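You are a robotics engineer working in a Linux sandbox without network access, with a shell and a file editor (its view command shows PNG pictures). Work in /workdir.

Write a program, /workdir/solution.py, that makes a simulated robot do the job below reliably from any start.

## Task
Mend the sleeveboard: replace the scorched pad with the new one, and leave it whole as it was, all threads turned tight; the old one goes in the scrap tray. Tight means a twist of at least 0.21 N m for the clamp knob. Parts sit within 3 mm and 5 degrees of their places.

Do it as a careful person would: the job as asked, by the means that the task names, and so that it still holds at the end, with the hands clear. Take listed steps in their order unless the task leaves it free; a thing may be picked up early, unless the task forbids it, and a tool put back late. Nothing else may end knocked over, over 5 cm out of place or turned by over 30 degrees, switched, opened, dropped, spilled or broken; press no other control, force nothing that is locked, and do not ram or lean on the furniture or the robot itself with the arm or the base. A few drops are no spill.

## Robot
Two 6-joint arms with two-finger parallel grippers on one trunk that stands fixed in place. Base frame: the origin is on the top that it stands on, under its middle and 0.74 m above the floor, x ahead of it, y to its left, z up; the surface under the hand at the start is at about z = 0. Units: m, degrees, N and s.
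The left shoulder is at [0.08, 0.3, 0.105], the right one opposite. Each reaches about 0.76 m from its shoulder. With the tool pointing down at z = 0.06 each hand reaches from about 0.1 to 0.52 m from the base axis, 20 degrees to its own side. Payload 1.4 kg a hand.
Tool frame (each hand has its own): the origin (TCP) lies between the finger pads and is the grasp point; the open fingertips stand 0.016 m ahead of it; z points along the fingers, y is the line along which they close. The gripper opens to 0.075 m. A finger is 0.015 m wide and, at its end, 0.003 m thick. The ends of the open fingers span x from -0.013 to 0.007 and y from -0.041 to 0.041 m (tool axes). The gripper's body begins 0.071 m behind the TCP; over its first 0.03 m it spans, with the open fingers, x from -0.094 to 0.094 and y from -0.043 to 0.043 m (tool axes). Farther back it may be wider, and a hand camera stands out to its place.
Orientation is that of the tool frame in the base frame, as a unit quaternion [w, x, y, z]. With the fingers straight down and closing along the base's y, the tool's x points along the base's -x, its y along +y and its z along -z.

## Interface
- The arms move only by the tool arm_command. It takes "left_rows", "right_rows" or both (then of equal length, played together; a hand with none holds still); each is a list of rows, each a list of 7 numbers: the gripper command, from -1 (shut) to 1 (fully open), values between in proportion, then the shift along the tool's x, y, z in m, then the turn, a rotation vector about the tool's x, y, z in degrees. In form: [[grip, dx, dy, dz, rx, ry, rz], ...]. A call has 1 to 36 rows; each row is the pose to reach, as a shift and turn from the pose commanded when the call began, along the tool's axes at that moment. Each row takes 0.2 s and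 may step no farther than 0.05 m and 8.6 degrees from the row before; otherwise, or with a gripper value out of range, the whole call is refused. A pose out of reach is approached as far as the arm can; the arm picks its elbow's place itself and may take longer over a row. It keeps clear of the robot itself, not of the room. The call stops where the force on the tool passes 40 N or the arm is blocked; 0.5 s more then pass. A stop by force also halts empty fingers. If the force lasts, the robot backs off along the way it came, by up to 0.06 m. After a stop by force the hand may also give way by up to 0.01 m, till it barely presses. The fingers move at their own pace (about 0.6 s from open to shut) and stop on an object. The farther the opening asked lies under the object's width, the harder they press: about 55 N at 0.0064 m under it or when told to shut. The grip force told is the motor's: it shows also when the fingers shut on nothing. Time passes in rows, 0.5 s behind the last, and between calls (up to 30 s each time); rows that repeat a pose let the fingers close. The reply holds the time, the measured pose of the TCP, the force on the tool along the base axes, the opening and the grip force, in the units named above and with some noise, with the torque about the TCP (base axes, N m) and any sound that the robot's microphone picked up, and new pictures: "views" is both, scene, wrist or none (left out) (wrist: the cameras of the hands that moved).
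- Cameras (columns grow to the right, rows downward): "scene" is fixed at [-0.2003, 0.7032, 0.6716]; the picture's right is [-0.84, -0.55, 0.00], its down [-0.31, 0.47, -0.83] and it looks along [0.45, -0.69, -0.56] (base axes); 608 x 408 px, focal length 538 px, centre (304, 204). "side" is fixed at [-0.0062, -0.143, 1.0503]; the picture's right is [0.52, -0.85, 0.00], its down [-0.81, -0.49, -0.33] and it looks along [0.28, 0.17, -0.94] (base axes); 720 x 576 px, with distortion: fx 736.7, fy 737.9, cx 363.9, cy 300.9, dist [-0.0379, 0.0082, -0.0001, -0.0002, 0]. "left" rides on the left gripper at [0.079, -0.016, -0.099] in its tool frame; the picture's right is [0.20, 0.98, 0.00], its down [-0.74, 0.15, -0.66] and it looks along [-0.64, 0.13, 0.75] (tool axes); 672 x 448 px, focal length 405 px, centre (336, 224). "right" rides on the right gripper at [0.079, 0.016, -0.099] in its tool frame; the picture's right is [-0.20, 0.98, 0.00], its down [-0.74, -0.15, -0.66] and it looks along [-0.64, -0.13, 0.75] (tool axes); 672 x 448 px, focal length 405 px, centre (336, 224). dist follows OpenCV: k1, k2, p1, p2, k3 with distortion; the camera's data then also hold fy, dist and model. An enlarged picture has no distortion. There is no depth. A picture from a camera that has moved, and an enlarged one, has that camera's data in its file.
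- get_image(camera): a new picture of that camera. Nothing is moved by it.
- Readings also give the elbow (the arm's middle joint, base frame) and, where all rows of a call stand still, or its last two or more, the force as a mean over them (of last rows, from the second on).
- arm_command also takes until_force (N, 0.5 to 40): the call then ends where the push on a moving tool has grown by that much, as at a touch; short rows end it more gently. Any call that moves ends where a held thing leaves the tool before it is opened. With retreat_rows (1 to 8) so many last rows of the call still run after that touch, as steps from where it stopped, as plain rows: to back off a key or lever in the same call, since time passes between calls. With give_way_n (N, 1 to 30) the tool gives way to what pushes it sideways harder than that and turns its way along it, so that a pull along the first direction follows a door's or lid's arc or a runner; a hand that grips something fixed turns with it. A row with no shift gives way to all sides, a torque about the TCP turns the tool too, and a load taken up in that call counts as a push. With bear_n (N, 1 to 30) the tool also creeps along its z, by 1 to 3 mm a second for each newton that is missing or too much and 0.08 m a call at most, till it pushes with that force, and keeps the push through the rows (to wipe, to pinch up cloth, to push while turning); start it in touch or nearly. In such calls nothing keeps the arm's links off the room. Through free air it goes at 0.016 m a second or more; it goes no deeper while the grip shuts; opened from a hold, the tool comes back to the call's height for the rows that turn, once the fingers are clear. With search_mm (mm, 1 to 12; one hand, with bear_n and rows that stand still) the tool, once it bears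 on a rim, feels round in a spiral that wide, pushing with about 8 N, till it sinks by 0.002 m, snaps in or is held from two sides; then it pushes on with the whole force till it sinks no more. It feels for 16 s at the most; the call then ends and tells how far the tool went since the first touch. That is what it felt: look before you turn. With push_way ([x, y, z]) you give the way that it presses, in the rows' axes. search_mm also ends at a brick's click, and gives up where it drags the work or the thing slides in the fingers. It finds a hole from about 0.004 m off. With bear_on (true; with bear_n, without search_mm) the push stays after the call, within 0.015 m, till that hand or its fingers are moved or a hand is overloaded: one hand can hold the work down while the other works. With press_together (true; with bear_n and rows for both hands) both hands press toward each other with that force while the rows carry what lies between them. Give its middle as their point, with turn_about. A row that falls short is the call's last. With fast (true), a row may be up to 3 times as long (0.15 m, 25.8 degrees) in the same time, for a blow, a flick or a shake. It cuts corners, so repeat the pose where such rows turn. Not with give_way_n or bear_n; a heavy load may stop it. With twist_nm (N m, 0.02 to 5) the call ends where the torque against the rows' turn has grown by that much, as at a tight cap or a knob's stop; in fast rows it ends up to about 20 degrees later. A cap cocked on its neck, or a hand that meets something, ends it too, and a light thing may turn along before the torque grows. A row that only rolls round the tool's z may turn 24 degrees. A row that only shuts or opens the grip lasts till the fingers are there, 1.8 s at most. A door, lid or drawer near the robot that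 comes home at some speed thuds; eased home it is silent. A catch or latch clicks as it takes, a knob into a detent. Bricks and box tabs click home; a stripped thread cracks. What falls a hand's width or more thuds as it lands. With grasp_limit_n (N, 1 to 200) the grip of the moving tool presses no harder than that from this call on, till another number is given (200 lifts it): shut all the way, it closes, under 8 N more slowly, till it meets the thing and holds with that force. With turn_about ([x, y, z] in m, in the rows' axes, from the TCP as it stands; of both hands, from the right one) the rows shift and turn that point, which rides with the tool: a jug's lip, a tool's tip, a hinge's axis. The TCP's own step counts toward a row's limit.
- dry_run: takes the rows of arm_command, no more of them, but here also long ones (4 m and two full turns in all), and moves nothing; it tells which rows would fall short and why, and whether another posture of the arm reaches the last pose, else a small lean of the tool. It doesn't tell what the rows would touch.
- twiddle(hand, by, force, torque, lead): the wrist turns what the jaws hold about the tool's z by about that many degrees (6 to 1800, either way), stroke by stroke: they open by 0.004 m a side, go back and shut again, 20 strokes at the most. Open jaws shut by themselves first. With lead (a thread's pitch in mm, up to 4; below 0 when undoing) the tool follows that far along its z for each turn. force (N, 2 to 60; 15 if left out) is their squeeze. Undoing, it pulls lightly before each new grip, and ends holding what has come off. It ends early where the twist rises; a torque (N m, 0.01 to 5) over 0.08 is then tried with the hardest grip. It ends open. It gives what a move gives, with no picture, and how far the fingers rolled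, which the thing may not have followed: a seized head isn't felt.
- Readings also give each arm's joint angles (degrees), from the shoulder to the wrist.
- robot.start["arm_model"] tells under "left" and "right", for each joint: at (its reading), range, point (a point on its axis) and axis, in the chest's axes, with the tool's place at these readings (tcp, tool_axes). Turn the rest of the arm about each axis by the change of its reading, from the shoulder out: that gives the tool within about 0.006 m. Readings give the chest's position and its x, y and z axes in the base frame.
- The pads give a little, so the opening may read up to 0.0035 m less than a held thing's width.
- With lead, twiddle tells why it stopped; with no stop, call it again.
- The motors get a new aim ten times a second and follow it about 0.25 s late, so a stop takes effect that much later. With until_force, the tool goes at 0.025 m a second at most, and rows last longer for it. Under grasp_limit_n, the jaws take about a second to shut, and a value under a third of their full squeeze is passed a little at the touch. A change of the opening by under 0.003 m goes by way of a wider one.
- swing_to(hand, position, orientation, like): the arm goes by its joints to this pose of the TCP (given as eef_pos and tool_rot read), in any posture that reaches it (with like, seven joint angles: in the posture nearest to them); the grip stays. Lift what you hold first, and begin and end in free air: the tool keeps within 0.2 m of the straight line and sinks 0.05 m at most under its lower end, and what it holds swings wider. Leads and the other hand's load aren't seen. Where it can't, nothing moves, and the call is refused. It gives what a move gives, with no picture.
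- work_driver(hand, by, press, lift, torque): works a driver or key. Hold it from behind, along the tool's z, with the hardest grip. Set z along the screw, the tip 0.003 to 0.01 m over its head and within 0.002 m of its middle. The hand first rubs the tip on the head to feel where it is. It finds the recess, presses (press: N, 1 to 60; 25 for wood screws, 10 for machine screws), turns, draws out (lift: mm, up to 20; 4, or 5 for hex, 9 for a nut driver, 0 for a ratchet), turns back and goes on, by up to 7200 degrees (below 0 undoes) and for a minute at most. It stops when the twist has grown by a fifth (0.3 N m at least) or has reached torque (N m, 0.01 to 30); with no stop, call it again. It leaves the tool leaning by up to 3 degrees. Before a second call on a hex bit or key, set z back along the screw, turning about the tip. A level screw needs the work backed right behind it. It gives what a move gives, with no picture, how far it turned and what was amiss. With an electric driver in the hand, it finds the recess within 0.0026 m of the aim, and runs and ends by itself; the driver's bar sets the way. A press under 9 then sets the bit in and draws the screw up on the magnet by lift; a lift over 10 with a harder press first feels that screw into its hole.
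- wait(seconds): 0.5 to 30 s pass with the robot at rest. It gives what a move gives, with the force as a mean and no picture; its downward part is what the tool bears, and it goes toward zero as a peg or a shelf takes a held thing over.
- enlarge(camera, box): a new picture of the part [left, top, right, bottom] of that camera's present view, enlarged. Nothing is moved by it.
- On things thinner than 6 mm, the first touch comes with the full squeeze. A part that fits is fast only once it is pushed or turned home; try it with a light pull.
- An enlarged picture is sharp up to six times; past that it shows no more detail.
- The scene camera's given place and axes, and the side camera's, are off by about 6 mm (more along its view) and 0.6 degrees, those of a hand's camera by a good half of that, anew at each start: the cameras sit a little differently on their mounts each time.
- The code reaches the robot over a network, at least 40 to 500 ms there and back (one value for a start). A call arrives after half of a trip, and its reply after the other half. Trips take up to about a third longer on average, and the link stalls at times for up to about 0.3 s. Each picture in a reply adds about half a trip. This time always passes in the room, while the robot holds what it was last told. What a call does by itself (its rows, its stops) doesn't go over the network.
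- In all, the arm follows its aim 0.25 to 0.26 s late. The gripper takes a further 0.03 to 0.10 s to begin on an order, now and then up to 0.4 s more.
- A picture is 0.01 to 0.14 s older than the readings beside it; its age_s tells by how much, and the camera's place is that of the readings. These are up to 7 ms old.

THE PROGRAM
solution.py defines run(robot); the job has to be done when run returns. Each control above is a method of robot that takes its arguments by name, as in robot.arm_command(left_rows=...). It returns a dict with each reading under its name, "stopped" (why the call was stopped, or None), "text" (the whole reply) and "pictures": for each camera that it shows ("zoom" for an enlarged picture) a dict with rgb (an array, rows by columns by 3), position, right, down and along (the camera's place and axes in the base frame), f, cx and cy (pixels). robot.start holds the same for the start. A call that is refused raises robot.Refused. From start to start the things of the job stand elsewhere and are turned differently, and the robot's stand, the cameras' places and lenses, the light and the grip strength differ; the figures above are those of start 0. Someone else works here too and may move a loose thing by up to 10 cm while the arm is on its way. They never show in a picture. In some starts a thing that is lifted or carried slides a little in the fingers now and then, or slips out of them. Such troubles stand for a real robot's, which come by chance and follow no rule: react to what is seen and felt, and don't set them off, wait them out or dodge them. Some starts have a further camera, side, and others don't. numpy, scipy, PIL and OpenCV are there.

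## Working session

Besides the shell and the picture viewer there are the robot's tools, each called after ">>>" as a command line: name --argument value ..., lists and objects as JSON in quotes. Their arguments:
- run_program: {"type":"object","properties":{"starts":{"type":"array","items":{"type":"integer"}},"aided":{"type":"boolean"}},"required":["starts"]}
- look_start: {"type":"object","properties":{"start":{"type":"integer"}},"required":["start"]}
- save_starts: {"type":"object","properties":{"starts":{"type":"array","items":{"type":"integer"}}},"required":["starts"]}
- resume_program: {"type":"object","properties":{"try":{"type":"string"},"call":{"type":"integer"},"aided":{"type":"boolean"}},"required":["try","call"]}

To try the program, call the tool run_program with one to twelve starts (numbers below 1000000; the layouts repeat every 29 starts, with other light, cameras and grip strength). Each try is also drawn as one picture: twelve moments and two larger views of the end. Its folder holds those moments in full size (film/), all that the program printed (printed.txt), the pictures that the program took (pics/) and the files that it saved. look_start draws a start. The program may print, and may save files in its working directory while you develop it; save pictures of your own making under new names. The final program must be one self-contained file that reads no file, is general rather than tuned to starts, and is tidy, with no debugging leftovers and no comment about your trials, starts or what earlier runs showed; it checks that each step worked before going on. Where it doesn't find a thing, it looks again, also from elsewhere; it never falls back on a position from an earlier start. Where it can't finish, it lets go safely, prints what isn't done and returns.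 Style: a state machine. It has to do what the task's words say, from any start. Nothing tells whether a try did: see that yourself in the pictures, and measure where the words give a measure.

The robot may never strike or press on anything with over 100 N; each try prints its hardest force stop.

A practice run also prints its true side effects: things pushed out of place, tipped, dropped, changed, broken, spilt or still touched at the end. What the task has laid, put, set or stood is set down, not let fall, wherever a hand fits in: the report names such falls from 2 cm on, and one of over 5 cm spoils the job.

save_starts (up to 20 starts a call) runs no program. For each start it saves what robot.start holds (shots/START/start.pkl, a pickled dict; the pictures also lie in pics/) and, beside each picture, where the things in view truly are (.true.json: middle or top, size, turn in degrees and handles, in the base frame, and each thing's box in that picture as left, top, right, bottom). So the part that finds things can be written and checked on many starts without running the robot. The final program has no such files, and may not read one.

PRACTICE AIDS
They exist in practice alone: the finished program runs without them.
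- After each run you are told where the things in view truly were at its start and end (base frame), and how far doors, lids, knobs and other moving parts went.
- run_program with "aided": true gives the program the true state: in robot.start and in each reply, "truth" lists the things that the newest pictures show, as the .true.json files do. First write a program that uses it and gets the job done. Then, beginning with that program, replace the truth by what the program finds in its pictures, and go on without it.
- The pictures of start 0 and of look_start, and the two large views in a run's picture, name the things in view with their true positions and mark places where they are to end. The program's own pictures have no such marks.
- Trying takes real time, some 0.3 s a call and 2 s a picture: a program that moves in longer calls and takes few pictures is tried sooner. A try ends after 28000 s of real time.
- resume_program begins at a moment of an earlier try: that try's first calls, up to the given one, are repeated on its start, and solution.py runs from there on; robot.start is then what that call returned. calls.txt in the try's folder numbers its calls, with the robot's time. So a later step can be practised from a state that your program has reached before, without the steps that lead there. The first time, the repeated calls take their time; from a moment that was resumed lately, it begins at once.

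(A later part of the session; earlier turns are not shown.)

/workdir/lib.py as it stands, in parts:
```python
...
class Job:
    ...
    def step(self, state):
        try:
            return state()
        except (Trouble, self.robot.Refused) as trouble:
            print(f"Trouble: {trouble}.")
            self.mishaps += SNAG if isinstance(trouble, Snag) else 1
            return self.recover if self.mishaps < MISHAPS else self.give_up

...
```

>>> run_program --starts '[312,313,314,315,316,317,318,319,320,321,322,323]' --aided true

```text
start 312: the program ran to its end; ended at 2384 s after 1005 calls; force stops 0; side effects: none; picture: runs/030_start312/film.png
truly, at the start (base frame, m): sleeveboard frame middle [0.199, -0.062, 0.06], turned -120.0 degrees; new pad middle [0.367, 0.238, 0.008], turned -175.0 degrees; clamp plate middle [0.148, -0.149, 0.107], turned -120.0 degrees; clamp knob middle [0.163, -0.123, 0.122], turned -120.0 degrees; clamp knob middle [0.133, -0.175, 0.122], turned -120.0 degrees; scorched pad middle [0.197, -0.064, 0.093], turned -120.0 degrees; scrap tray top [0.437, -0.086, 0.004], turned -78.0 degrees; insulating board middle [0.414, -0.384, 0.014], turned -90.0 degrees; mica sheet middle [0.336, -0.393, 0.014], turned -90.0 degrees; plate rest middle [0.373, -0.411, 0.006], turned -90.0 degrees; heating element middle [0.492, -0.393, 0.045], turned -90.0 degrees; pressure plate middle [0.258, -0.384, 0.021], turned -90.0 degrees; scrap tray middle [0.437, -0.086, 0.013], turned -78.0 degrees; sleeveboard leaflet middle [0.651, 0.208, 0.133], turned -91.0 degrees; brass thumb nut middle [0.4, -0.56, 0.017], turned -90.0 degrees; ceramic sleeve middle [0.456, -0.56, 0.03], turned -90.0 degrees
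truly, at the end (base frame, m): sleeveboard frame middle [0.198, -0.062, 0.06], turned -120.0 degrees; new pad middle [0.367, 0.238, 0.008], turned -175.0 degrees; clamp plate middle [0.193, -0.069, 0.107], turned -170.0 degrees; clamp knob middle [0.316, -0.159, 0.009], turned -35.0 degrees; clamp knob middle [0.309, -0.234, 0.009], turned -73.0 degrees; scorched pad middle [0.197, -0.064, 0.093], turned -120.0 degrees; scrap tray top [0.437, -0.086, 0.004], turned -78.0 degrees; pressure plate middle [0.258, -0.384, 0.021], turned -90.0 degrees; mica sheet middle [0.336, -0.393, 0.014], turned -90.0 degrees; plate rest middle [0.373, -0.411, 0.006], turned -90.0 degrees; insulating board middle [0.414, -0.384, 0.014], turned -90.0 degrees; brass thumb nut middle [0.4, -0.56, 0.017], turned -90.0 degrees; ceramic sleeve middle [0.456, -0.56, 0.03], turned -90.0 degrees; soleplate middle [0.283, -0.655, 0.04], turned -90.0 degrees; heating element middle [0.492, -0.393, 0.045], turned -90.0 degrees; ceramic sleeve middle [0.456, -0.605, 0.03], turned -90.0 degrees

start 313: the program ran to its end; ended at 1661 s after 785 calls; force stops 0; side effects: none; picture: runs/030_start313/film.png
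truly, at the start (base frame, m): sleeveboard frame middle [0.151, 0.035, 0.06], turned -90.0 degrees; new pad middle [0.257, 0.477, 0.008], turned 80.0 degrees; clamp plate middle [0.151, -0.065, 0.107], turned -90.0 degrees; clamp knob middle [0.151, -0.035, 0.122], turned -90.0 degrees; clamp knob middle [0.151, -0.095, 0.122], turned -90.0 degrees; scorched pad middle [0.151, 0.032, 0.093], turned -90.0 degrees; scrap tray top [0.358, -0.085, 0.004], turned -89.0 degrees; insulating board middle [0.364, -0.384, 0.014], turned -90.0 degrees; heating element middle [0.442, -0.393, 0.045], turned -90.0 degrees; plate rest middle [0.323, -0.411, 0.006], turned -90.0 degrees; mica sheet middle [0.286, -0.393, 0.014], turned -90.0 degrees; pressure plate middle [0.208, -0.384, 0.021], turned -90.0 degrees; sleeveboard leaflet middle [0.589, 0.147, 0.133], turned -92.0 degrees; scrap tray middle [0.358, -0.085, 0.013], turned -89.0 degrees; ceramic sleeve middle [0.406, -0.56, 0.03], turned -90.0 degrees; brass thumb nut middle [0.35, -0.56, 0.017], turned -90.0 degrees
truly, at the end (base frame, m): sleeveboard frame middle [0.151, 0.035, 0.06], turned -90.0 degrees; new pad middle [0.152, 0.033, 0.093], turned -90.0 degrees; clamp plate middle [0.074, 0.068, 0.006], turned 100.0 degrees; clamp knob middle [0.243, -0.187, 0.009], turned -84.0 degrees; clamp knob middle [0.253, -0.121, 0.009], turned -54.0 degrees; scorched pad middle [0.361, -0.087, 0.012], turned -90.0 degrees; scrap tray top [0.362, -0.085, 0.004], turned -90.0 degrees; pressure plate middle [0.208, -0.384, 0.021], turned -90.0 degrees; mica sheet middle [0.286, -0.393, 0.014], turned -90.0 degrees; plate rest middle [0.323, -0.411, 0.006], turned -90.0 degrees; insulating board middle [0.364, -0.384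, 0.014], turned -90.0 degrees; brass thumb nut middle [0.35, -0.56, 0.017], turned -90.0 degrees; ceramic sleeve middle [0.406, -0.56, 0.03], turned -90.0 degrees; heating element middle [0.442, -0.393, 0.045], turned -90.0 degrees; ceramic sleeve middle [0.406, -0.605, 0.03], turned -90.0 degrees; soleplate middle [0.233, -0.655, 0.04], turned -90.0 degrees

start 314: the program ran to its end; ended at 1986 s after 928 calls; force stops 0; side effects: sleeve pad old was dropped, not set down; picture: runs/030_start314/film.png
truly, at the start (base frame, m): sleeveboard frame middle [0.182, 0.047, 0.06], turned -115.0 degrees; new pad middle [0.347, 0.283, 0.008], turned -91.0 degrees; clamp plate middle [0.14, -0.043, 0.107], turned -115.0 degrees; clamp knob middle [0.153, -0.016, 0.122], turned -115.0 degrees; clamp knob middle [0.127, -0.071, 0.122], turned -115.0 degrees; scorched pad middle [0.181, 0.045, 0.093], turned -115.0 degrees; scrap tray top [0.391, -0.125, 0.004], turned -100.0 degrees; insulating board middle [0.364, -0.434, 0.014], turned -90.0 degrees; heating element middle [0.442, -0.443, 0.045], turned -90.0 degrees; scrap tray middle [0.391, -0.125, 0.013], turned -100.0 degrees; plate rest middle [0.323, -0.461, 0.006], turned -90.0 degrees; mica sheet middle [0.286, -0.443, 0.014], turned -90.0 degrees; pressure plate middle [0.208, -0.434, 0.021], turned -90.0 degrees; sleeveboard leaflet middle [0.601, 0.126, 0.133], turned -90.0 degrees; ceramic sleeve middle [0.406, -0.61, 0.03], turned -90.0 degrees; brass thumb nut middle [0.35, -0.61, 0.017], turned -90.0 degrees
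truly, at the end (base frame, m): sleeveboard frame middle [0.182, 0.047, 0.06], turned -115.0 degrees; new pad middle [0.347, 0.283, 0.008], turned -91.0 degrees; clamp plate middle [0.224, -0.046, 0.014], turned -57.0 degrees; clamp knob middle [0.251, -0.152, 0.009], turned -91.0 degrees; scorched pad middle [0.26, 0.007, 0.026], turned -93.0 degrees; scrap tray top [0.391, -0.125, 0.004], turned -100.0 degrees; pressure plate middle [0.208, -0.434, 0.021], turned -90.0 degrees; mica sheet middle [0.286, -0.443, 0.014], turned -90.0 degrees; plate rest middle [0.323, -0.461, 0.006], turned -90.0 degrees; insulating board middle [0.364, -0.434, 0.014], turned -90.0 degrees; heating element middle [0.442, -0.443, 0.045], turned -90.0 degrees; brass thumb nut middle [0.35, -0.61, 0.017], turned -90.0 degrees; ceramic sleeve middle [0.406, -0.61, 0.03], turned -90.0 degrees; ceramic sleeve middle [0.406, -0.655, 0.03], turned -90.0 degrees; soleplate middle [0.233, -0.705, 0.04], turned -90.0 degrees; parts board middle [0.378, -0.71, 0.012], turned -90.0 degrees

start 315: the program ran to its end; ended at 2725 s after 1133 calls; force stops 0; side effects: none; picture: runs/030_start315/film.png
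truly, at the start (base frame, m): sleeveboard frame middle [0.219, -0.041, 0.06], turned -79.0 degrees; new pad middle [0.436, 0.235, 0.008], turned 79.0 degrees; clamp plate middle [0.239, -0.139, 0.107], turned -79.0 degrees; clamp knob middle [0.233, -0.109, 0.122], turned -79.0 degrees; clamp knob middle [0.245, -0.168, 0.122], turned -79.0 degrees; scorched pad middle [0.22, -0.043, 0.093], turned -79.0 degrees; scrap tray top [0.39, -0.271, 0.004], turned -85.0 degrees; scrap tray middle [0.39, -0.271, 0.013], turned -85.0 degrees; insulating board middle [0.414, -0.584, 0.014], turned -90.0 degrees; mica sheet middle [0.336, -0.593, 0.014], turned -90.0 degrees; plate rest middle [0.373, -0.611, 0.006], turned -90.0 degrees; heating element middle [0.492, -0.593, 0.045], turned -90.0 degrees; pressure plate middle [0.258, -0.584, 0.021], turned -90.0 degrees; sleeveboard leaflet middle [0.617, 0.013, 0.133], turned -89.0 degrees
truly, at the end (base frame, m): sleeveboard frame middle [0.22, -0.041, 0.06], turned -79.0 degrees; new pad middle [0.436, 0.235, 0.008], turned 79.0 degrees; clamp plate middle [0.325, -0.141, 0.006], turned -99.0 degrees; clamp knob middle [0.348, -0.015, 0.009], turned -145.0 degrees; clamp knob middle [0.272, -0.319, 0.009], turned -159.0 degrees; scorched pad middle [0.221, -0.043, 0.093], turned -79.0 degrees; scrap tray top [0.419, -0.273, 0.004], turned -92.0 degrees; pressure plate middle [0.258, -0.584, 0.021], turned -90.0 degrees; mica sheet middle [0.336, -0.593, 0.014], turned -90.0 degrees; scrap tray middle [0.419, -0.273, 0.013], turned -92.0 degrees; plate rest middle [0.373, -0.611, 0.006], turned -90.0 degrees; insulating board middle [0.414, -0.584, 0.014], turned -90.0 degrees; heating element middle [0.492, -0.593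, 0.045], turned -90.0 degrees; ceramic sleeve middle [0.456, -0.76, 0.03], turned -90.0 degrees

start 316: the program ran to its end; ended at 2159 s after 937 calls; force stops 0; side effects: none; picture: runs/030_start316/film.png
truly, at the start (base frame, m): sleeveboard frame middle [0.242, -0.067, 0.06], turned -70.0 degrees; new pad middle [0.278, 0.215, 0.008], turned 13.0 degrees; clamp plate middle [0.276, -0.161, 0.107], turned -70.0 degrees; clamp knob middle [0.266, -0.133, 0.122], turned -70.0 degrees; clamp knob middle [0.287, -0.189, 0.122], turned -70.0 degrees; scorched pad middle [0.243, -0.07, 0.093], turned -70.0 degrees; scrap tray top [0.434, -0.105, 0.004], turned -93.0 degrees; insulating board middle [0.414, -0.484, 0.014], turned -90.0 degrees; scrap tray middle [0.434, -0.105, 0.013], turned -93.0 degrees; mica sheet middle [0.336, -0.493, 0.014], turned -90.0 degrees; plate rest middle [0.373, -0.511, 0.006], turned -90.0 degrees; heating element middle [0.492, -0.493, 0.045], turned -90.0 degrees; pressure plate middle [0.258, -0.484, 0.021], turned -90.0 degrees; sleeveboard leaflet middle [0.632, 0.044, 0.133], turned -91.0 degrees; brass thumb nut middle [0.4, -0.66, 0.017], turned -90.0 degrees; ceramic sleeve middle [0.456, -0.66, 0.03], turned -90.0 degrees
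truly, at the end (base frame, m): sleeveboard frame middle [0.243, -0.067, 0.06], turned -70.0 degrees; new pad middle [0.244, -0.069, 0.093], turned -70.0 degrees; clamp plate middle [0.277, -0.16, 0.107], turned -70.0 degrees; clamp knob middle [0.267, -0.133, 0.122], turned 7.0 degrees; clamp knob middle [0.287, -0.189, 0.122], turned -30.0 degrees; scorched pad middle [0.445, -0.079, 0.012], turned -94.0 degrees; scrap tray top [0.443, -0.08, 0.004], turned -94.0 degrees; pressure plate middle [0.258, -0.484, 0.021], turned -90.0 degrees; mica sheet middle [0.336, -0.493, 0.014], turned -90.0 degrees; plate rest middle [0.373, -0.511, 0.006], turned -90.0 degrees; insulating board middle [0.414, -0.484, 0.014], turned -90.0 degrees; heating element middle [0.492, -0.493, 0.045], turned -90.0 degrees; brass thumb nut middle [0.4, -0.66, 0.017], turned -90.0 degrees; ceramic sleeve middle [0.456, -0.66, 0.03], turned -90.0 degrees; ceramic sleeve middle [0.456, -0.705, 0.03], turned -90.0 degrees; soleplate middle [0.283, -0.755, 0.04], turned -90.0 degrees

start 317: the program ran to its end; ended at 2693 s after 1292 calls; force stops 0; side effects: none; picture: runs/030_start317/film.png
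truly, at the start (base frame, m): sleeveboard frame middle [0.193, -0.073, 0.06], turned -101.0 degrees; new pad middle [0.479, 0.181, 0.008], turned 90.0 degrees; clamp plate middle [0.174, -0.171, 0.107], turned -101.0 degrees; clamp knob middle [0.18, -0.141, 0.122], turned -101.0 degrees; clamp knob middle [0.168, -0.2, 0.122], turned -101.0 degrees; scorched pad middle [0.193, -0.075, 0.093], turned -101.0 degrees; scrap tray top [0.351, -0.092, 0.004], turned -94.0 degrees; scrap tray middle [0.351, -0.092, 0.013], turned -94.0 degrees; sleeveboard leaflet middle [0.634, -0.124, 0.133], turned -88.0 degrees; insulating board middle [0.414, -0.584, 0.014], turned -90.0 degrees; mica sheet middle [0.336, -0.593, 0.014], turned -90.0 degrees; plate rest middle [0.373, -0.611, 0.006], turned -90.0 degrees; heating element middle [0.492, -0.593, 0.045], turned -90.0 degrees; pressure plate middle [0.258, -0.584, 0.021], turned -90.0 degrees
truly, at the end (base frame, m): sleeveboard frame middle [0.192, -0.073, 0.06], turned -101.0 degrees; new pad middle [0.192, -0.076, 0.093], turned -102.0 degrees; clamp plate middle [0.172, -0.171, 0.107], turned -102.0 degrees; clamp knob middle [0.178, -0.141, 0.122], turned 115.0 degrees; clamp knob middle [0.166, -0.2, 0.122], turned 166.0 degrees; scorched pad middle [0.349, -0.189, 0.012], turned 93.0 degrees; scrap tray top [0.348, -0.185, 0.004], turned -87.0 degrees; pressure plate middle [0.258, -0.584, 0.021], turned -90.0 degrees; mica sheet middle [0.336, -0.593, 0.014], turned -90.0 degrees; plate rest middle [0.373, -0.611, 0.006], turned -90.0 degrees; insulating board middle [0.414, -0.584, 0.014], turned -90.0 degrees; scrap tray middle [0.348, -0.185, 0.013], turned -87.0 degrees; heating element middle [0.492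, -0.593, 0.045], turned -90.0 degrees

start 318: the program ran to its end; ended at 2238 s after 1033 calls; force stops 0; side effects: none; picture: runs/030_start318/film.png
truly, at the start (base frame, m): sleeveboard frame middle [0.199, 0.058, 0.06], turned -55.0 degrees; new pad middle [0.255, 0.45, 0.008], turned 72.0 degrees; clamp plate middle [0.256, -0.023, 0.107], turned -55.0 degrees; clamp knob middle [0.239, 0.001, 0.122], turned -55.0 degrees; clamp knob middle [0.274, -0.048, 0.122], turned -55.0 degrees; scorched pad middle [0.2, 0.056, 0.093], turned -55.0 degrees; insulating board middle [0.414, -0.284, 0.014], turned -90.0 degrees; plate rest middle [0.373, -0.311, 0.006], turned -90.0 degrees; mica sheet middle [0.336, -0.293, 0.014], turned -90.0 degrees; heating element middle [0.492, -0.293, 0.045], turned -90.0 degrees; pressure plate middle [0.258, -0.284, 0.021], turned -90.0 degrees; brass thumb nut middle [0.4, -0.46, 0.017], turned -90.0 degrees; ceramic sleeve middle [0.456, -0.46, 0.03], turned -90.0 degrees; sleeveboard leaflet middle [0.6, 0.276, 0.133], turned -90.0 degrees; ceramic sleeve middle [0.456, -0.505, 0.03], turned -90.0 degrees; scrap tray middle [0.413, 0.062, 0.013], turned -92.0 degrees
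truly, at the end (base frame, m): sleeveboard frame middle [0.199, 0.058, 0.06], turned -55.0 degrees; new pad middle [0.255, 0.45, 0.008], turned 72.0 degrees; clamp plate middle [0.28, 0.09, 0.013], turned -14.0 degrees; clamp knob middle [0.138, -0.089, 0.009], turned 126.0 degrees; clamp knob middle [0.197, -0.153, 0.009], turned -130.0 degrees; scorched pad middle [0.204, 0.054, 0.093], turned -21.0 degrees; scrap tray top [0.413, 0.062, 0.004], turned -92.0 degrees; pressure plate middle [0.258, -0.284, 0.021], turned -90.0 degrees; soleplate middle [0.283, -0.555, 0.04], turned -90.0 degrees; mica sheet middle [0.336, -0.293, 0.014], turned -90.0 degrees; brass thumb nut middle [0.4, -0.46, 0.017], turned -90.0 degrees; plate rest middle [0.373, -0.311, 0.006], turned -90.0 degrees; ceramic sleeve middle [0.456, -0.46, 0.03], turned -90.0 degrees; ceramic sleeve middle [0.456, -0.505, 0.03], turned -90.0 degrees; insulating board middle [0.414, -0.284, 0.014], turned -90.0 degrees; parts board middle [0.428, -0.56, 0.012], turned -90.0 degrees

start 319: the program ran to its end; ended at 1989 s after 888 calls; force stops 0; side effects: none; picture: runs/030_start319/film.png
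truly, at the start (base frame, m): sleeveboard frame middle [0.202, 0.006, 0.06], turned -69.0 degrees; new pad middle [0.355, 0.261, 0.008], turned -92.0 degrees; clamp plate middle [0.238, -0.087, 0.107], turned -69.0 degrees; clamp knob middle [0.227, -0.059, 0.122], turned -69.0 degrees; clamp knob middle [0.249, -0.115, 0.122], turned -69.0 degrees; scorched pad middle [0.203, 0.004, 0.093], turned -69.0 degrees; scrap tray top [0.384, -0.108, 0.004], turned -91.0 degrees; insulating board middle [0.364, -0.434, 0.014], turned -90.0 degrees; heating element middle [0.442, -0.443, 0.045], turned -90.0 degrees; plate rest middle [0.323, -0.461, 0.006], turned -90.0 degrees; mica sheet middle [0.286, -0.443, 0.014], turned -90.0 degrees; scrap tray middle [0.384, -0.108, 0.013], turned -91.0 degrees; pressure plate middle [0.208, -0.434, 0.021], turned -90.0 degrees; sleeveboard leaflet middle [0.569, 0.086, 0.133], turned -89.0 degrees; ceramic sleeve middle [0.406, -0.61, 0.03], turned -90.0 degrees; brass thumb nut middle [0.35, -0.61, 0.017], turned -90.0 degrees
truly, at the end (base frame, m): sleeveboard frame middle [0.202, 0.006, 0.06], turned -69.0 degrees; new pad middle [0.205, 0.003, 0.093], turned -69.0 degrees; clamp plate middle [0.239, -0.088, 0.107], turned 111.0 degrees; clamp knob middle [0.228, -0.059, 0.122], turned -32.0 degrees; clamp knob middle [0.249, -0.115, 0.122], turned -89.0 degrees; scorched pad middle [0.383, -0.107, 0.012], turned -91.0 degrees; scrap tray top [0.384, -0.108, 0.004], turned -91.0 degrees; pressure plate middle [0.208, -0.434, 0.021], turned -90.0 degrees; mica sheet middle [0.286, -0.443, 0.014], turned -90.0 degrees; plate rest middle [0.323, -0.461, 0.006], turned -90.0 degrees; insulating board middle [0.364, -0.434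, 0.014], turned -90.0 degrees; heating element middle [0.442, -0.443, 0.045], turned -90.0 degrees; brass thumb nut middle [0.35, -0.61, 0.017], turned -90.0 degrees; ceramic sleeve middle [0.406, -0.61, 0.03], turned -90.0 degrees; ceramic sleeve middle [0.406, -0.655, 0.03], turned -90.0 degrees; soleplate middle [0.233, -0.705, 0.04], turned -90.0 degrees

start 320: the program ran to its end; ended at 2419 s after 1053 calls; force stops 0; side effects: sleeve pad is still touched; picture: runs/030_start320/film.png
truly, at the start (base frame, m): sleeveboard frame middle [0.232, -0.084, 0.06], turned -98.0 degrees; new pad middle [0.431, 0.243, 0.008], turned -97.0 degrees; clamp plate middle [0.218, -0.183, 0.107], turned -98.0 degrees; clamp knob middle [0.222, -0.153, 0.122], turned -98.0 degrees; clamp knob middle [0.214, -0.213, 0.122], turned -98.0 degrees; scorched pad middle [0.231, -0.086, 0.093], turned -98.0 degrees; scrap tray top [0.392, -0.13, 0.004], turned -83.0 degrees; scrap tray middle [0.392, -0.13, 0.013], turned -83.0 degrees; insulating board middle [0.414, -0.484, 0.014], turned -90.0 degrees; mica sheet middle [0.336, -0.493, 0.014], turned -90.0 degrees; plate rest middle [0.373, -0.511, 0.006], turned -90.0 degrees; heating element middle [0.492, -0.493, 0.045], turned -90.0 degrees; pressure plate middle [0.258, -0.484, 0.021], turned -90.0 degrees; sleeveboard leaflet middle [0.603, 0.032, 0.133], turned -89.0 degrees; brass thumb nut middle [0.4, -0.66, 0.017], turned -90.0 degrees; ceramic sleeve middle [0.456, -0.66, 0.03], turned -90.0 degrees
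truly, at the end (base frame, m): sleeveboard frame middle [0.232, -0.084, 0.06], turned -98.0 degrees; new pad middle [0.216, 0.476, 0.211], turned -56.0 degrees; clamp plate middle [0.13, 0.069, 0.006], turned -96.0 degrees; clamp knob middle [0.297, -0.335, 0.009], turned -54.0 degrees; clamp knob middle [0.085, -0.092, 0.009], turned -52.0 degrees; scorched pad middle [0.413, -0.061, 0.012], turned 86.0 degrees; scrap tray top [0.414, -0.061, 0.004], turned -94.0 degrees; pressure plate middle [0.258, -0.484, 0.021], turned -90.0 degrees; mica sheet middle [0.336, -0.493, 0.014], turned -90.0 degrees; plate rest middle [0.373, -0.511, 0.006], turned -90.0 degrees; insulating board middle [0.414, -0.484, 0.014], turned -90.0 degrees; heating element middle [0.492, -0.493, 0.045], turned -90.0 degrees; brass thumb nut middle [0.4, -0.66, 0.017], turned -90.0 degrees; ceramic sleeve middle [0.456, -0.66, 0.03], turned -90.0 degrees; ceramic sleeve middle [0.456, -0.705, 0.03], turned -90.0 degrees; soleplate middle [0.283, -0.755, 0.04], turned -90.0 degrees

start 321: the program ran to its end; ended at 2051 s after 908 calls; force stops 0; side effects: none; picture: runs/030_start321/film.png
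truly, at the start (base frame, m): sleeveboard frame middle [0.17, 0.008, 0.06], turned -115.0 degrees; new pad middle [0.316, 0.298, 0.008], turned 17.0 degrees; clamp plate middle [0.128, -0.082, 0.107], turned -115.0 degrees; clamp knob middle [0.14, -0.055, 0.122], turned -115.0 degrees; clamp knob middle [0.115, -0.11, 0.122], turned -115.0 degrees; scorched pad middle [0.169, 0.006, 0.093], turned -115.0 degrees; scrap tray top [0.403, 0.009, 0.004], turned -78.0 degrees; insulating board middle [0.414, -0.434, 0.014], turned -90.0 degrees; mica sheet middle [0.336, -0.443, 0.014], turned -90.0 degrees; plate rest middle [0.373, -0.461, 0.006], turned -90.0 degrees; heating element middle [0.492, -0.443, 0.045], turned -90.0 degrees; pressure plate middle [0.258, -0.434, 0.021], turned -90.0 degrees; sleeveboard leaflet middle [0.633, 0.129, 0.133], turned -89.0 degrees; scrap tray middle [0.403, 0.009, 0.013], turned -78.0 degrees; parts board middle [0.428, -0.71, 0.012], turned -90.0 degrees
truly, at the end (base frame, m): sleeveboard frame middle [0.169, 0.008, 0.06], turned -115.0 degrees; new pad middle [0.169, 0.006, 0.093], turned -115.0 degrees; clamp plate middle [0.128, -0.083, 0.107], turned -115.0 degrees; clamp knob middle [0.14, -0.056, 0.122], turned -58.0 degrees; clamp knob middle [0.115, -0.11, 0.122], turned -137.0 degrees; scorched pad middle [0.403, 0.008, 0.012], turned -78.0 degrees; scrap tray top [0.403, 0.009, 0.004], turned -78.0 degrees; pressure plate middle [0.258, -0.434, 0.021], turned -90.0 degrees; mica sheet middle [0.336, -0.443, 0.014], turned -90.0 degrees; plate rest middle [0.373, -0.461, 0.006], turned -90.0 degrees; insulating board middle [0.414, -0.434, 0.014], turned -90.0 degrees; brass thumb nut middle [0.4, -0.61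, 0.017], turned -90.0 degrees; heating element middle [0.492, -0.443, 0.045], turned -90.0 degrees; ceramic sleeve middle [0.456, -0.61, 0.03], turned -90.0 degrees; ceramic sleeve middle [0.456, -0.655, 0.03], turned -90.0 degrees; soleplate middle [0.283, -0.705, 0.04], turned -90.0 degrees

start 322: the program ran to its end; ended at 1841 s after 844 calls; force stops 0; side effects: none; picture: runs/030_start322/film.png
truly, at the start (base frame, m): sleeveboard frame middle [0.191, 0.062, 0.06], turned -118.0 degrees; new pad middle [0.384, 0.24, 0.008], turned -96.0 degrees; clamp plate middle [0.143, -0.026, 0.107], turned -118.0 degrees; clamp knob middle [0.158, 0.0, 0.122], turned -118.0 degrees; clamp knob middle [0.129, -0.052, 0.122], turned -118.0 degrees; scorched pad middle [0.189, 0.06, 0.093], turned -118.0 degrees; scrap tray top [0.411, -0.157, 0.004], turned -81.0 degrees; scrap tray middle [0.411, -0.157, 0.013], turned -81.0 degrees; insulating board middle [0.414, -0.484, 0.014], turned -90.0 degrees; mica sheet middle [0.336, -0.493, 0.014], turned -90.0 degrees; plate rest middle [0.373, -0.511, 0.006], turned -90.0 degrees; heating element middle [0.492, -0.493, 0.045], turned -90.0 degrees; pressure plate middle [0.258, -0.484, 0.021], turned -90.0 degrees; sleeveboard leaflet middle [0.63, 0.099, 0.133], turned -89.0 degrees; brass thumb nut middle [0.4, -0.66, 0.017], turned -90.0 degrees; ceramic sleeve middle [0.456, -0.66, 0.03], turned -90.0 degrees
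truly, at the end (base frame, m): sleeveboard frame middle [0.19, 0.062, 0.06], turned -118.0 degrees; new pad middle [0.19, 0.06, 0.093], turned -118.0 degrees; clamp plate middle [0.143, -0.026, 0.107], turned -118.0 degrees; clamp knob middle [0.157, 0.0, 0.122], turned -137.0 degrees; clamp knob middle [0.129, -0.053, 0.122], turned -110.0 degrees; scorched pad middle [0.412, -0.15, 0.012], turned -80.0 degrees; scrap tray top [0.412, -0.156, 0.004], turned -81.0 degrees; pressure plate middle [0.258, -0.484, 0.021], turned -90.0 degrees; mica sheet middle [0.336, -0.493, 0.014], turned -90.0 degrees; plate rest middle [0.373, -0.511, 0.006], turned -90.0 degrees; insulating board middle [0.414, -0.484, 0.014], turned -90.0 degrees; heating element middle [0.492, -0.493, 0.045], turned -90.0 degrees; brass thumb nut middle [0.4, -0.66, 0.017], turned -90.0 degrees; ceramic sleeve middle [0.456, -0.66, 0.03], turned -90.0 degrees; scrap tray middle [0.412, -0.156, 0.013], turned -81.0 degrees; ceramic sleeve middle [0.456, -0.705, 0.03], turned -90.0 degrees

start 323: the program ran to its end; ended at 2325 s after 1047 calls; force stops 0; side effects: none; picture: runs/030_start323/film.png
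truly, at the start (base frame, m): sleeveboard frame middle [0.213, -0.074, 0.06], turned -65.0 degrees; new pad middle [0.438, 0.291, 0.008], turned -80.0 degrees; clamp plate middle [0.254, -0.165, 0.107], turned -65.0 degrees; clamp knob middle [0.242, -0.138, 0.122], turned -65.0 degrees; clamp knob middle [0.267, -0.193, 0.122], turned -65.0 degrees; scorched pad middle [0.214, -0.077, 0.093], turned -65.0 degrees; scrap tray top [0.42, -0.203, 0.004], turned -82.0 degrees; scrap tray middle [0.42, -0.203, 0.013], turned -82.0 degrees; insulating board middle [0.414, -0.484, 0.014], turned -90.0 degrees; mica sheet middle [0.336, -0.493, 0.014], turned -90.0 degrees; plate rest middle [0.373, -0.511, 0.006], turned -90.0 degrees; heating element middle [0.492, -0.493, 0.045], turned -90.0 degrees; pressure plate middle [0.258, -0.484, 0.021], turned -90.0 degrees; sleeveboard leaflet middle [0.616, 0.083, 0.133], turned -89.0 degrees; brass thumb nut middle [0.4, -0.66, 0.017], turned -90.0 degrees; ceramic sleeve middle [0.456, -0.66, 0.03], turned -90.0 degrees
truly, at the end (base frame, m): sleeveboard frame middle [0.212, -0.074, 0.06], turned -65.0 degrees; new pad middle [0.438, 0.291, 0.008], turned -80.0 degrees; clamp plate middle [0.325, -0.119, 0.006], turned -74.0 degrees; clamp knob middle [0.29, -0.327, 0.009], turned -76.0 degrees; clamp knob middle [0.314, 0.065, 0.009], turned 91.0 degrees; scorched pad middle [0.306, -0.053, 0.019], turned -68.0 degrees; scrap tray top [0.444, -0.202, 0.004], turned -87.0 degrees; pressure plate middle [0.258, -0.484, 0.021], turned -90.0 degrees; mica sheet middle [0.336, -0.493, 0.014], turned -90.0 degrees; plate rest middle [0.373, -0.511, 0.006], turned -90.0 degrees; insulating board middle [0.414, -0.484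, 0.014], turned -90.0 degrees; heating element middle [0.492, -0.493, 0.045], turned -90.0 degrees; brass thumb nut middle [0.4, -0.66, 0.017], turned -90.0 degrees; ceramic sleeve middle [0.456, -0.66, 0.03], turned -90.0 degrees; scrap tray middle [0.444, -0.202, 0.013], turned -87.0 degrees; ceramic sleeve middle [0.456, -0.705, 0.03], turned -90.0 degrees
```

```bash
cd /workdir; for d in runs/030_*; do echo "== $d"; grep -E "DROPPED|Trouble|mended|Not done|Error" $d/printed.txt | grep -v "held thing left" | sed 's/Trouble: //' | cut -c1-125 | uniq -c | awk '{$1=$1};1' | head -14; done
```

```text
== runs/030_start312
1 [345 801s] DROPPED plate from [187. -58. 206.] -> [([192.0, -69.0, 107.0], 0)]
5 the plate is nowhere to be seen.
1 Not done: the old pad is not in its place; the new pad is not in its place; the plate is not in its place; the first knob is
== runs/030_start313
1 [316 779s] DROPPED plate from [155. -39. 185.] -> [([74.0, 68.0, 6.0], 180)]
1 [361 865s] DROPPED old pad from [179. -57. 152.] -> [([271.0, 56.0, 8.0], 180)]
1 the right hand is held up beside the old pad.
1 [429 992s] DROPPED old pad from [277. -47. 53.] -> [([270.0, 49.0, 8.0], 180)]
1 the left hand is held up beside the old pad.
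1 the right hand is held up beside the old pad.
1 the old pad had to be drawn clear.
1 the right hand is held up beside the old pad.
1 the left hand is held up beside the old pad.
1 the old pad had to be drawn clear.
12 no hand can bring the plate to its place.
1 Not done: the plate is not in its place; the first knob is not in its place; the second knob is not in its place; the first k
== runs/030_start314
1 [310 714s] DROPPED plate from [141. -80. 175.] -> [([224.0, -44.0, 14.0], 172)]
1 [354 777s] DROPPED old pad from [215. -90. 153.] -> [([260.0, 7.0, 26.0], 4)]
5 the old pad is nowhere to be seen.
1 Not done: the old pad is not in its place; the new pad is not in its place; the plate is not in its place; the first knob is
== runs/030_start315
5 the plate is nowhere to be seen.
1 Not done: the old pad is not in its place; the new pad is not in its place; the plate is not in its place; the first knob is
== runs/030_start316
1 [354 876s] DROPPED old pad from [ 326. -173. 184.] -> [([353.0, -81.0, 21.0], 157)]
1 the right hand is held up beside the old pad.
1 the old pad had to be drawn clear.
1 [504 1170s] DROPPED new pad from [368. 219. 129.] -> [([282.0, 197.0, 8.0], 0)]
1 [546 1237s] DROPPED new pad from [391. 187. 91.] -> [([298.0, 176.0, 8.0], 0)]
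1 The sleeveboard is mended.
== runs/030_start317
1 [374 871s] DROPPED old pad from [ 202. -193. 165.] -> [([258.0, -96.0, 14.0], 166)]
1 [414 945s] DROPPED old pad from [ 270. -203. 63.] -> [([268.0, -92.0, 20.0], 152)]
1 the old pad had to be drawn clear.
1 the tray is not seen where it was.
1 [633 1418s] DROPPED new pad from [129. 18. 105.] -> [([176.0, 112.0, 15.0], 16)]
1 the plate is not seen where it was.
1 the fingers did not close on the plate.
1 the right hand is held up beside the plate.
1 the plate had to be drawn clear.
1 the first knob is not seen where it was.
1 The sleeveboard is mended.
== runs/030_start318
1 [377 798s] DROPPED plate from [267. 29. 147.] -> [([280.0, 90.0, 13.0], 172)]
1 [422 879s] DROPPED old pad from [297. 22. 153.] -> [([204.0, 54.0, 93.0], 0)]
5 the old pad is nowhere to be seen.
1 Not done: the old pad is not in its place; the new pad is not in its place; the plate is not in its place; the first knob is
== runs/030_start319
1 [344 772s] DROPPED old pad from [ 269. -102. 162.] -> [([276.0, -4.0, 28.0], 175)]
1 [489 1017s] DROPPED plate from [ 264. -211. 85.] -> [([258.0, -194.0, 16.0], 12)]
1 the plate had to be drawn clear.
1 the second knob is not seen where it was.
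1 The sleeveboard is mended.
== runs/030_start320
1 [341 856s] DROPPED old pad from [ 258. -169. 150.] -> [([315.0, -55.0, 24.0], 155)]
1 [388 971s] DROPPED old pad from [ 309. -158. 39.] -> [([312.0, -57.0, 24.0], 147)]
1 the old pad is nowhere to be seen.
2 the old pad had to be drawn clear.
1 [740 1832s] DROPPED old pad from [338. -28. 72.] -> [([340.0, 74.0, 20.0], 153)]
1 the tray is not seen where it was.
1 the left hand is held up beside the new pad.
1 the left hand does not get to its place.
14 there is no place to put the new pad down.
1 Not done: the new pad is not in its place; the plate is not in its place; the first knob is not in its place; the second knob
== runs/030_start321
1 [353 864s] DROPPED old pad from [165. -84. 164.] -> [([247.0, 9.0, 16.0], 170)]
1 [515 1175s] DROPPED plate from [ 334. -244. 40.] -> [([342.0, -246.0, 6.0], 0)]
1 [556 1240s] DROPPED plate from [ 267. -173. 77.] -> [([273.0, -165.0, 6.0], 0)]
1 The sleeveboard is mended.
== runs/030_start322
1 [304 737s] DROPPED plate from [167. -32. 159.] -> [([215.0, -59.0, 12.0], 170)]
1 [410 936s] DROPPED new pad from [371. 119. 81.] -> [([388.0, 222.0, 8.0], 0)]
1 [453 1002s] DROPPED new pad from [370. 111. 56.] -> [([392.0, 214.0, 8.0], 0)]
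1 The sleeveboard is mended.
== runs/030_start323
1 [310 737s] DROPPED plate from [ 252. -151. 144.] -> [([324.0, -119.0, 6.0], 0)]
1 [363 840s] DROPPED old pad from [ 265. -171. 140.] -> [([263.0, -79.0, 30.0], 62)]
1 the old pad had to be drawn clear.
4 the old pad is nowhere to be seen.
1 the old pad had to be drawn clear.
1 Not done: the old pad is not in its place; the new pad is not in its place; the plate is not in its place; the first knob is
```

```bash
cd /workdir; ls; wc -l src/*.py; ls runs | tail -30
```

```text
__pycache__
build.sh
calfit.pkl
dbg
dev.py
devtail.py
e1.py
e10.py
e11.py
e12.py
e13.py
e2.py
e3.py
e4.py
e5.py
e6.py
e7.py
e8.py
e9.py
ed.py
g1.py
g2.py
geo.py
kin.py
lib.py
lib_v1.py
mont.py
o1.txt
o2.txt
obs.pkl
ov.py
pics
pv.py
rs.sh
runs
shots
show.sh
sol_dev.py
sol_drop.py
solution.py
src
src_bak_ctx5
src_bak_ctx6
src_bak_ctx7
start0
t1.py
t10.py
t11.py
t12.py
t13.py
t14.py
t15.py
t16.py
t17.py
t18.py
t19.py
t2.py
t20.py
t21.py
t22.py
t23.py
t24.py
t25.py
t26.py
t27.py
t28.py
t29.py
t3.py
t30.py
t31.py
t32.py
t33.py
t34.py
t35.py
t36.py
t37.py
t38.py
t39.py
t4.py
t40.py
t41.py
t42.py
t43.py
t44.py
t45.py
t46.py
t47.py
t48.py
t49.py
t5.py
t50.py
t51.py
t52.py
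t6.py
t7.py
t8.py
t9.py
tools_truth.py
view
vt.py
x_free.py
x_twist.py
    14 src/00_head.py
   209 src/10_geom.py
   205 src/20_vision.py
    64 src/30_chain.py
   113 src/40_world.py
   167 src/50_arm.py
   324 src/60_eyes.py
   341 src/70_plan.py
   296 src/80_hands.py
   178 src/85_knobs.py
   246 src/88_job.py
  2157 total
028_start300
028_start301
028_start302
028_start303
028_start304
028_start305
028_start306
028_start307
028_start308
028_start309
028_start310
028_start311
029_start304
029_start310
030_start312
030_start313
030_start314
030_start315
030_start316
030_start317
030_start318
030_start319
030_start320
030_start321
030_start322
030_start323
x13_start14
x13_start2
x13_start5
x13_start9
```

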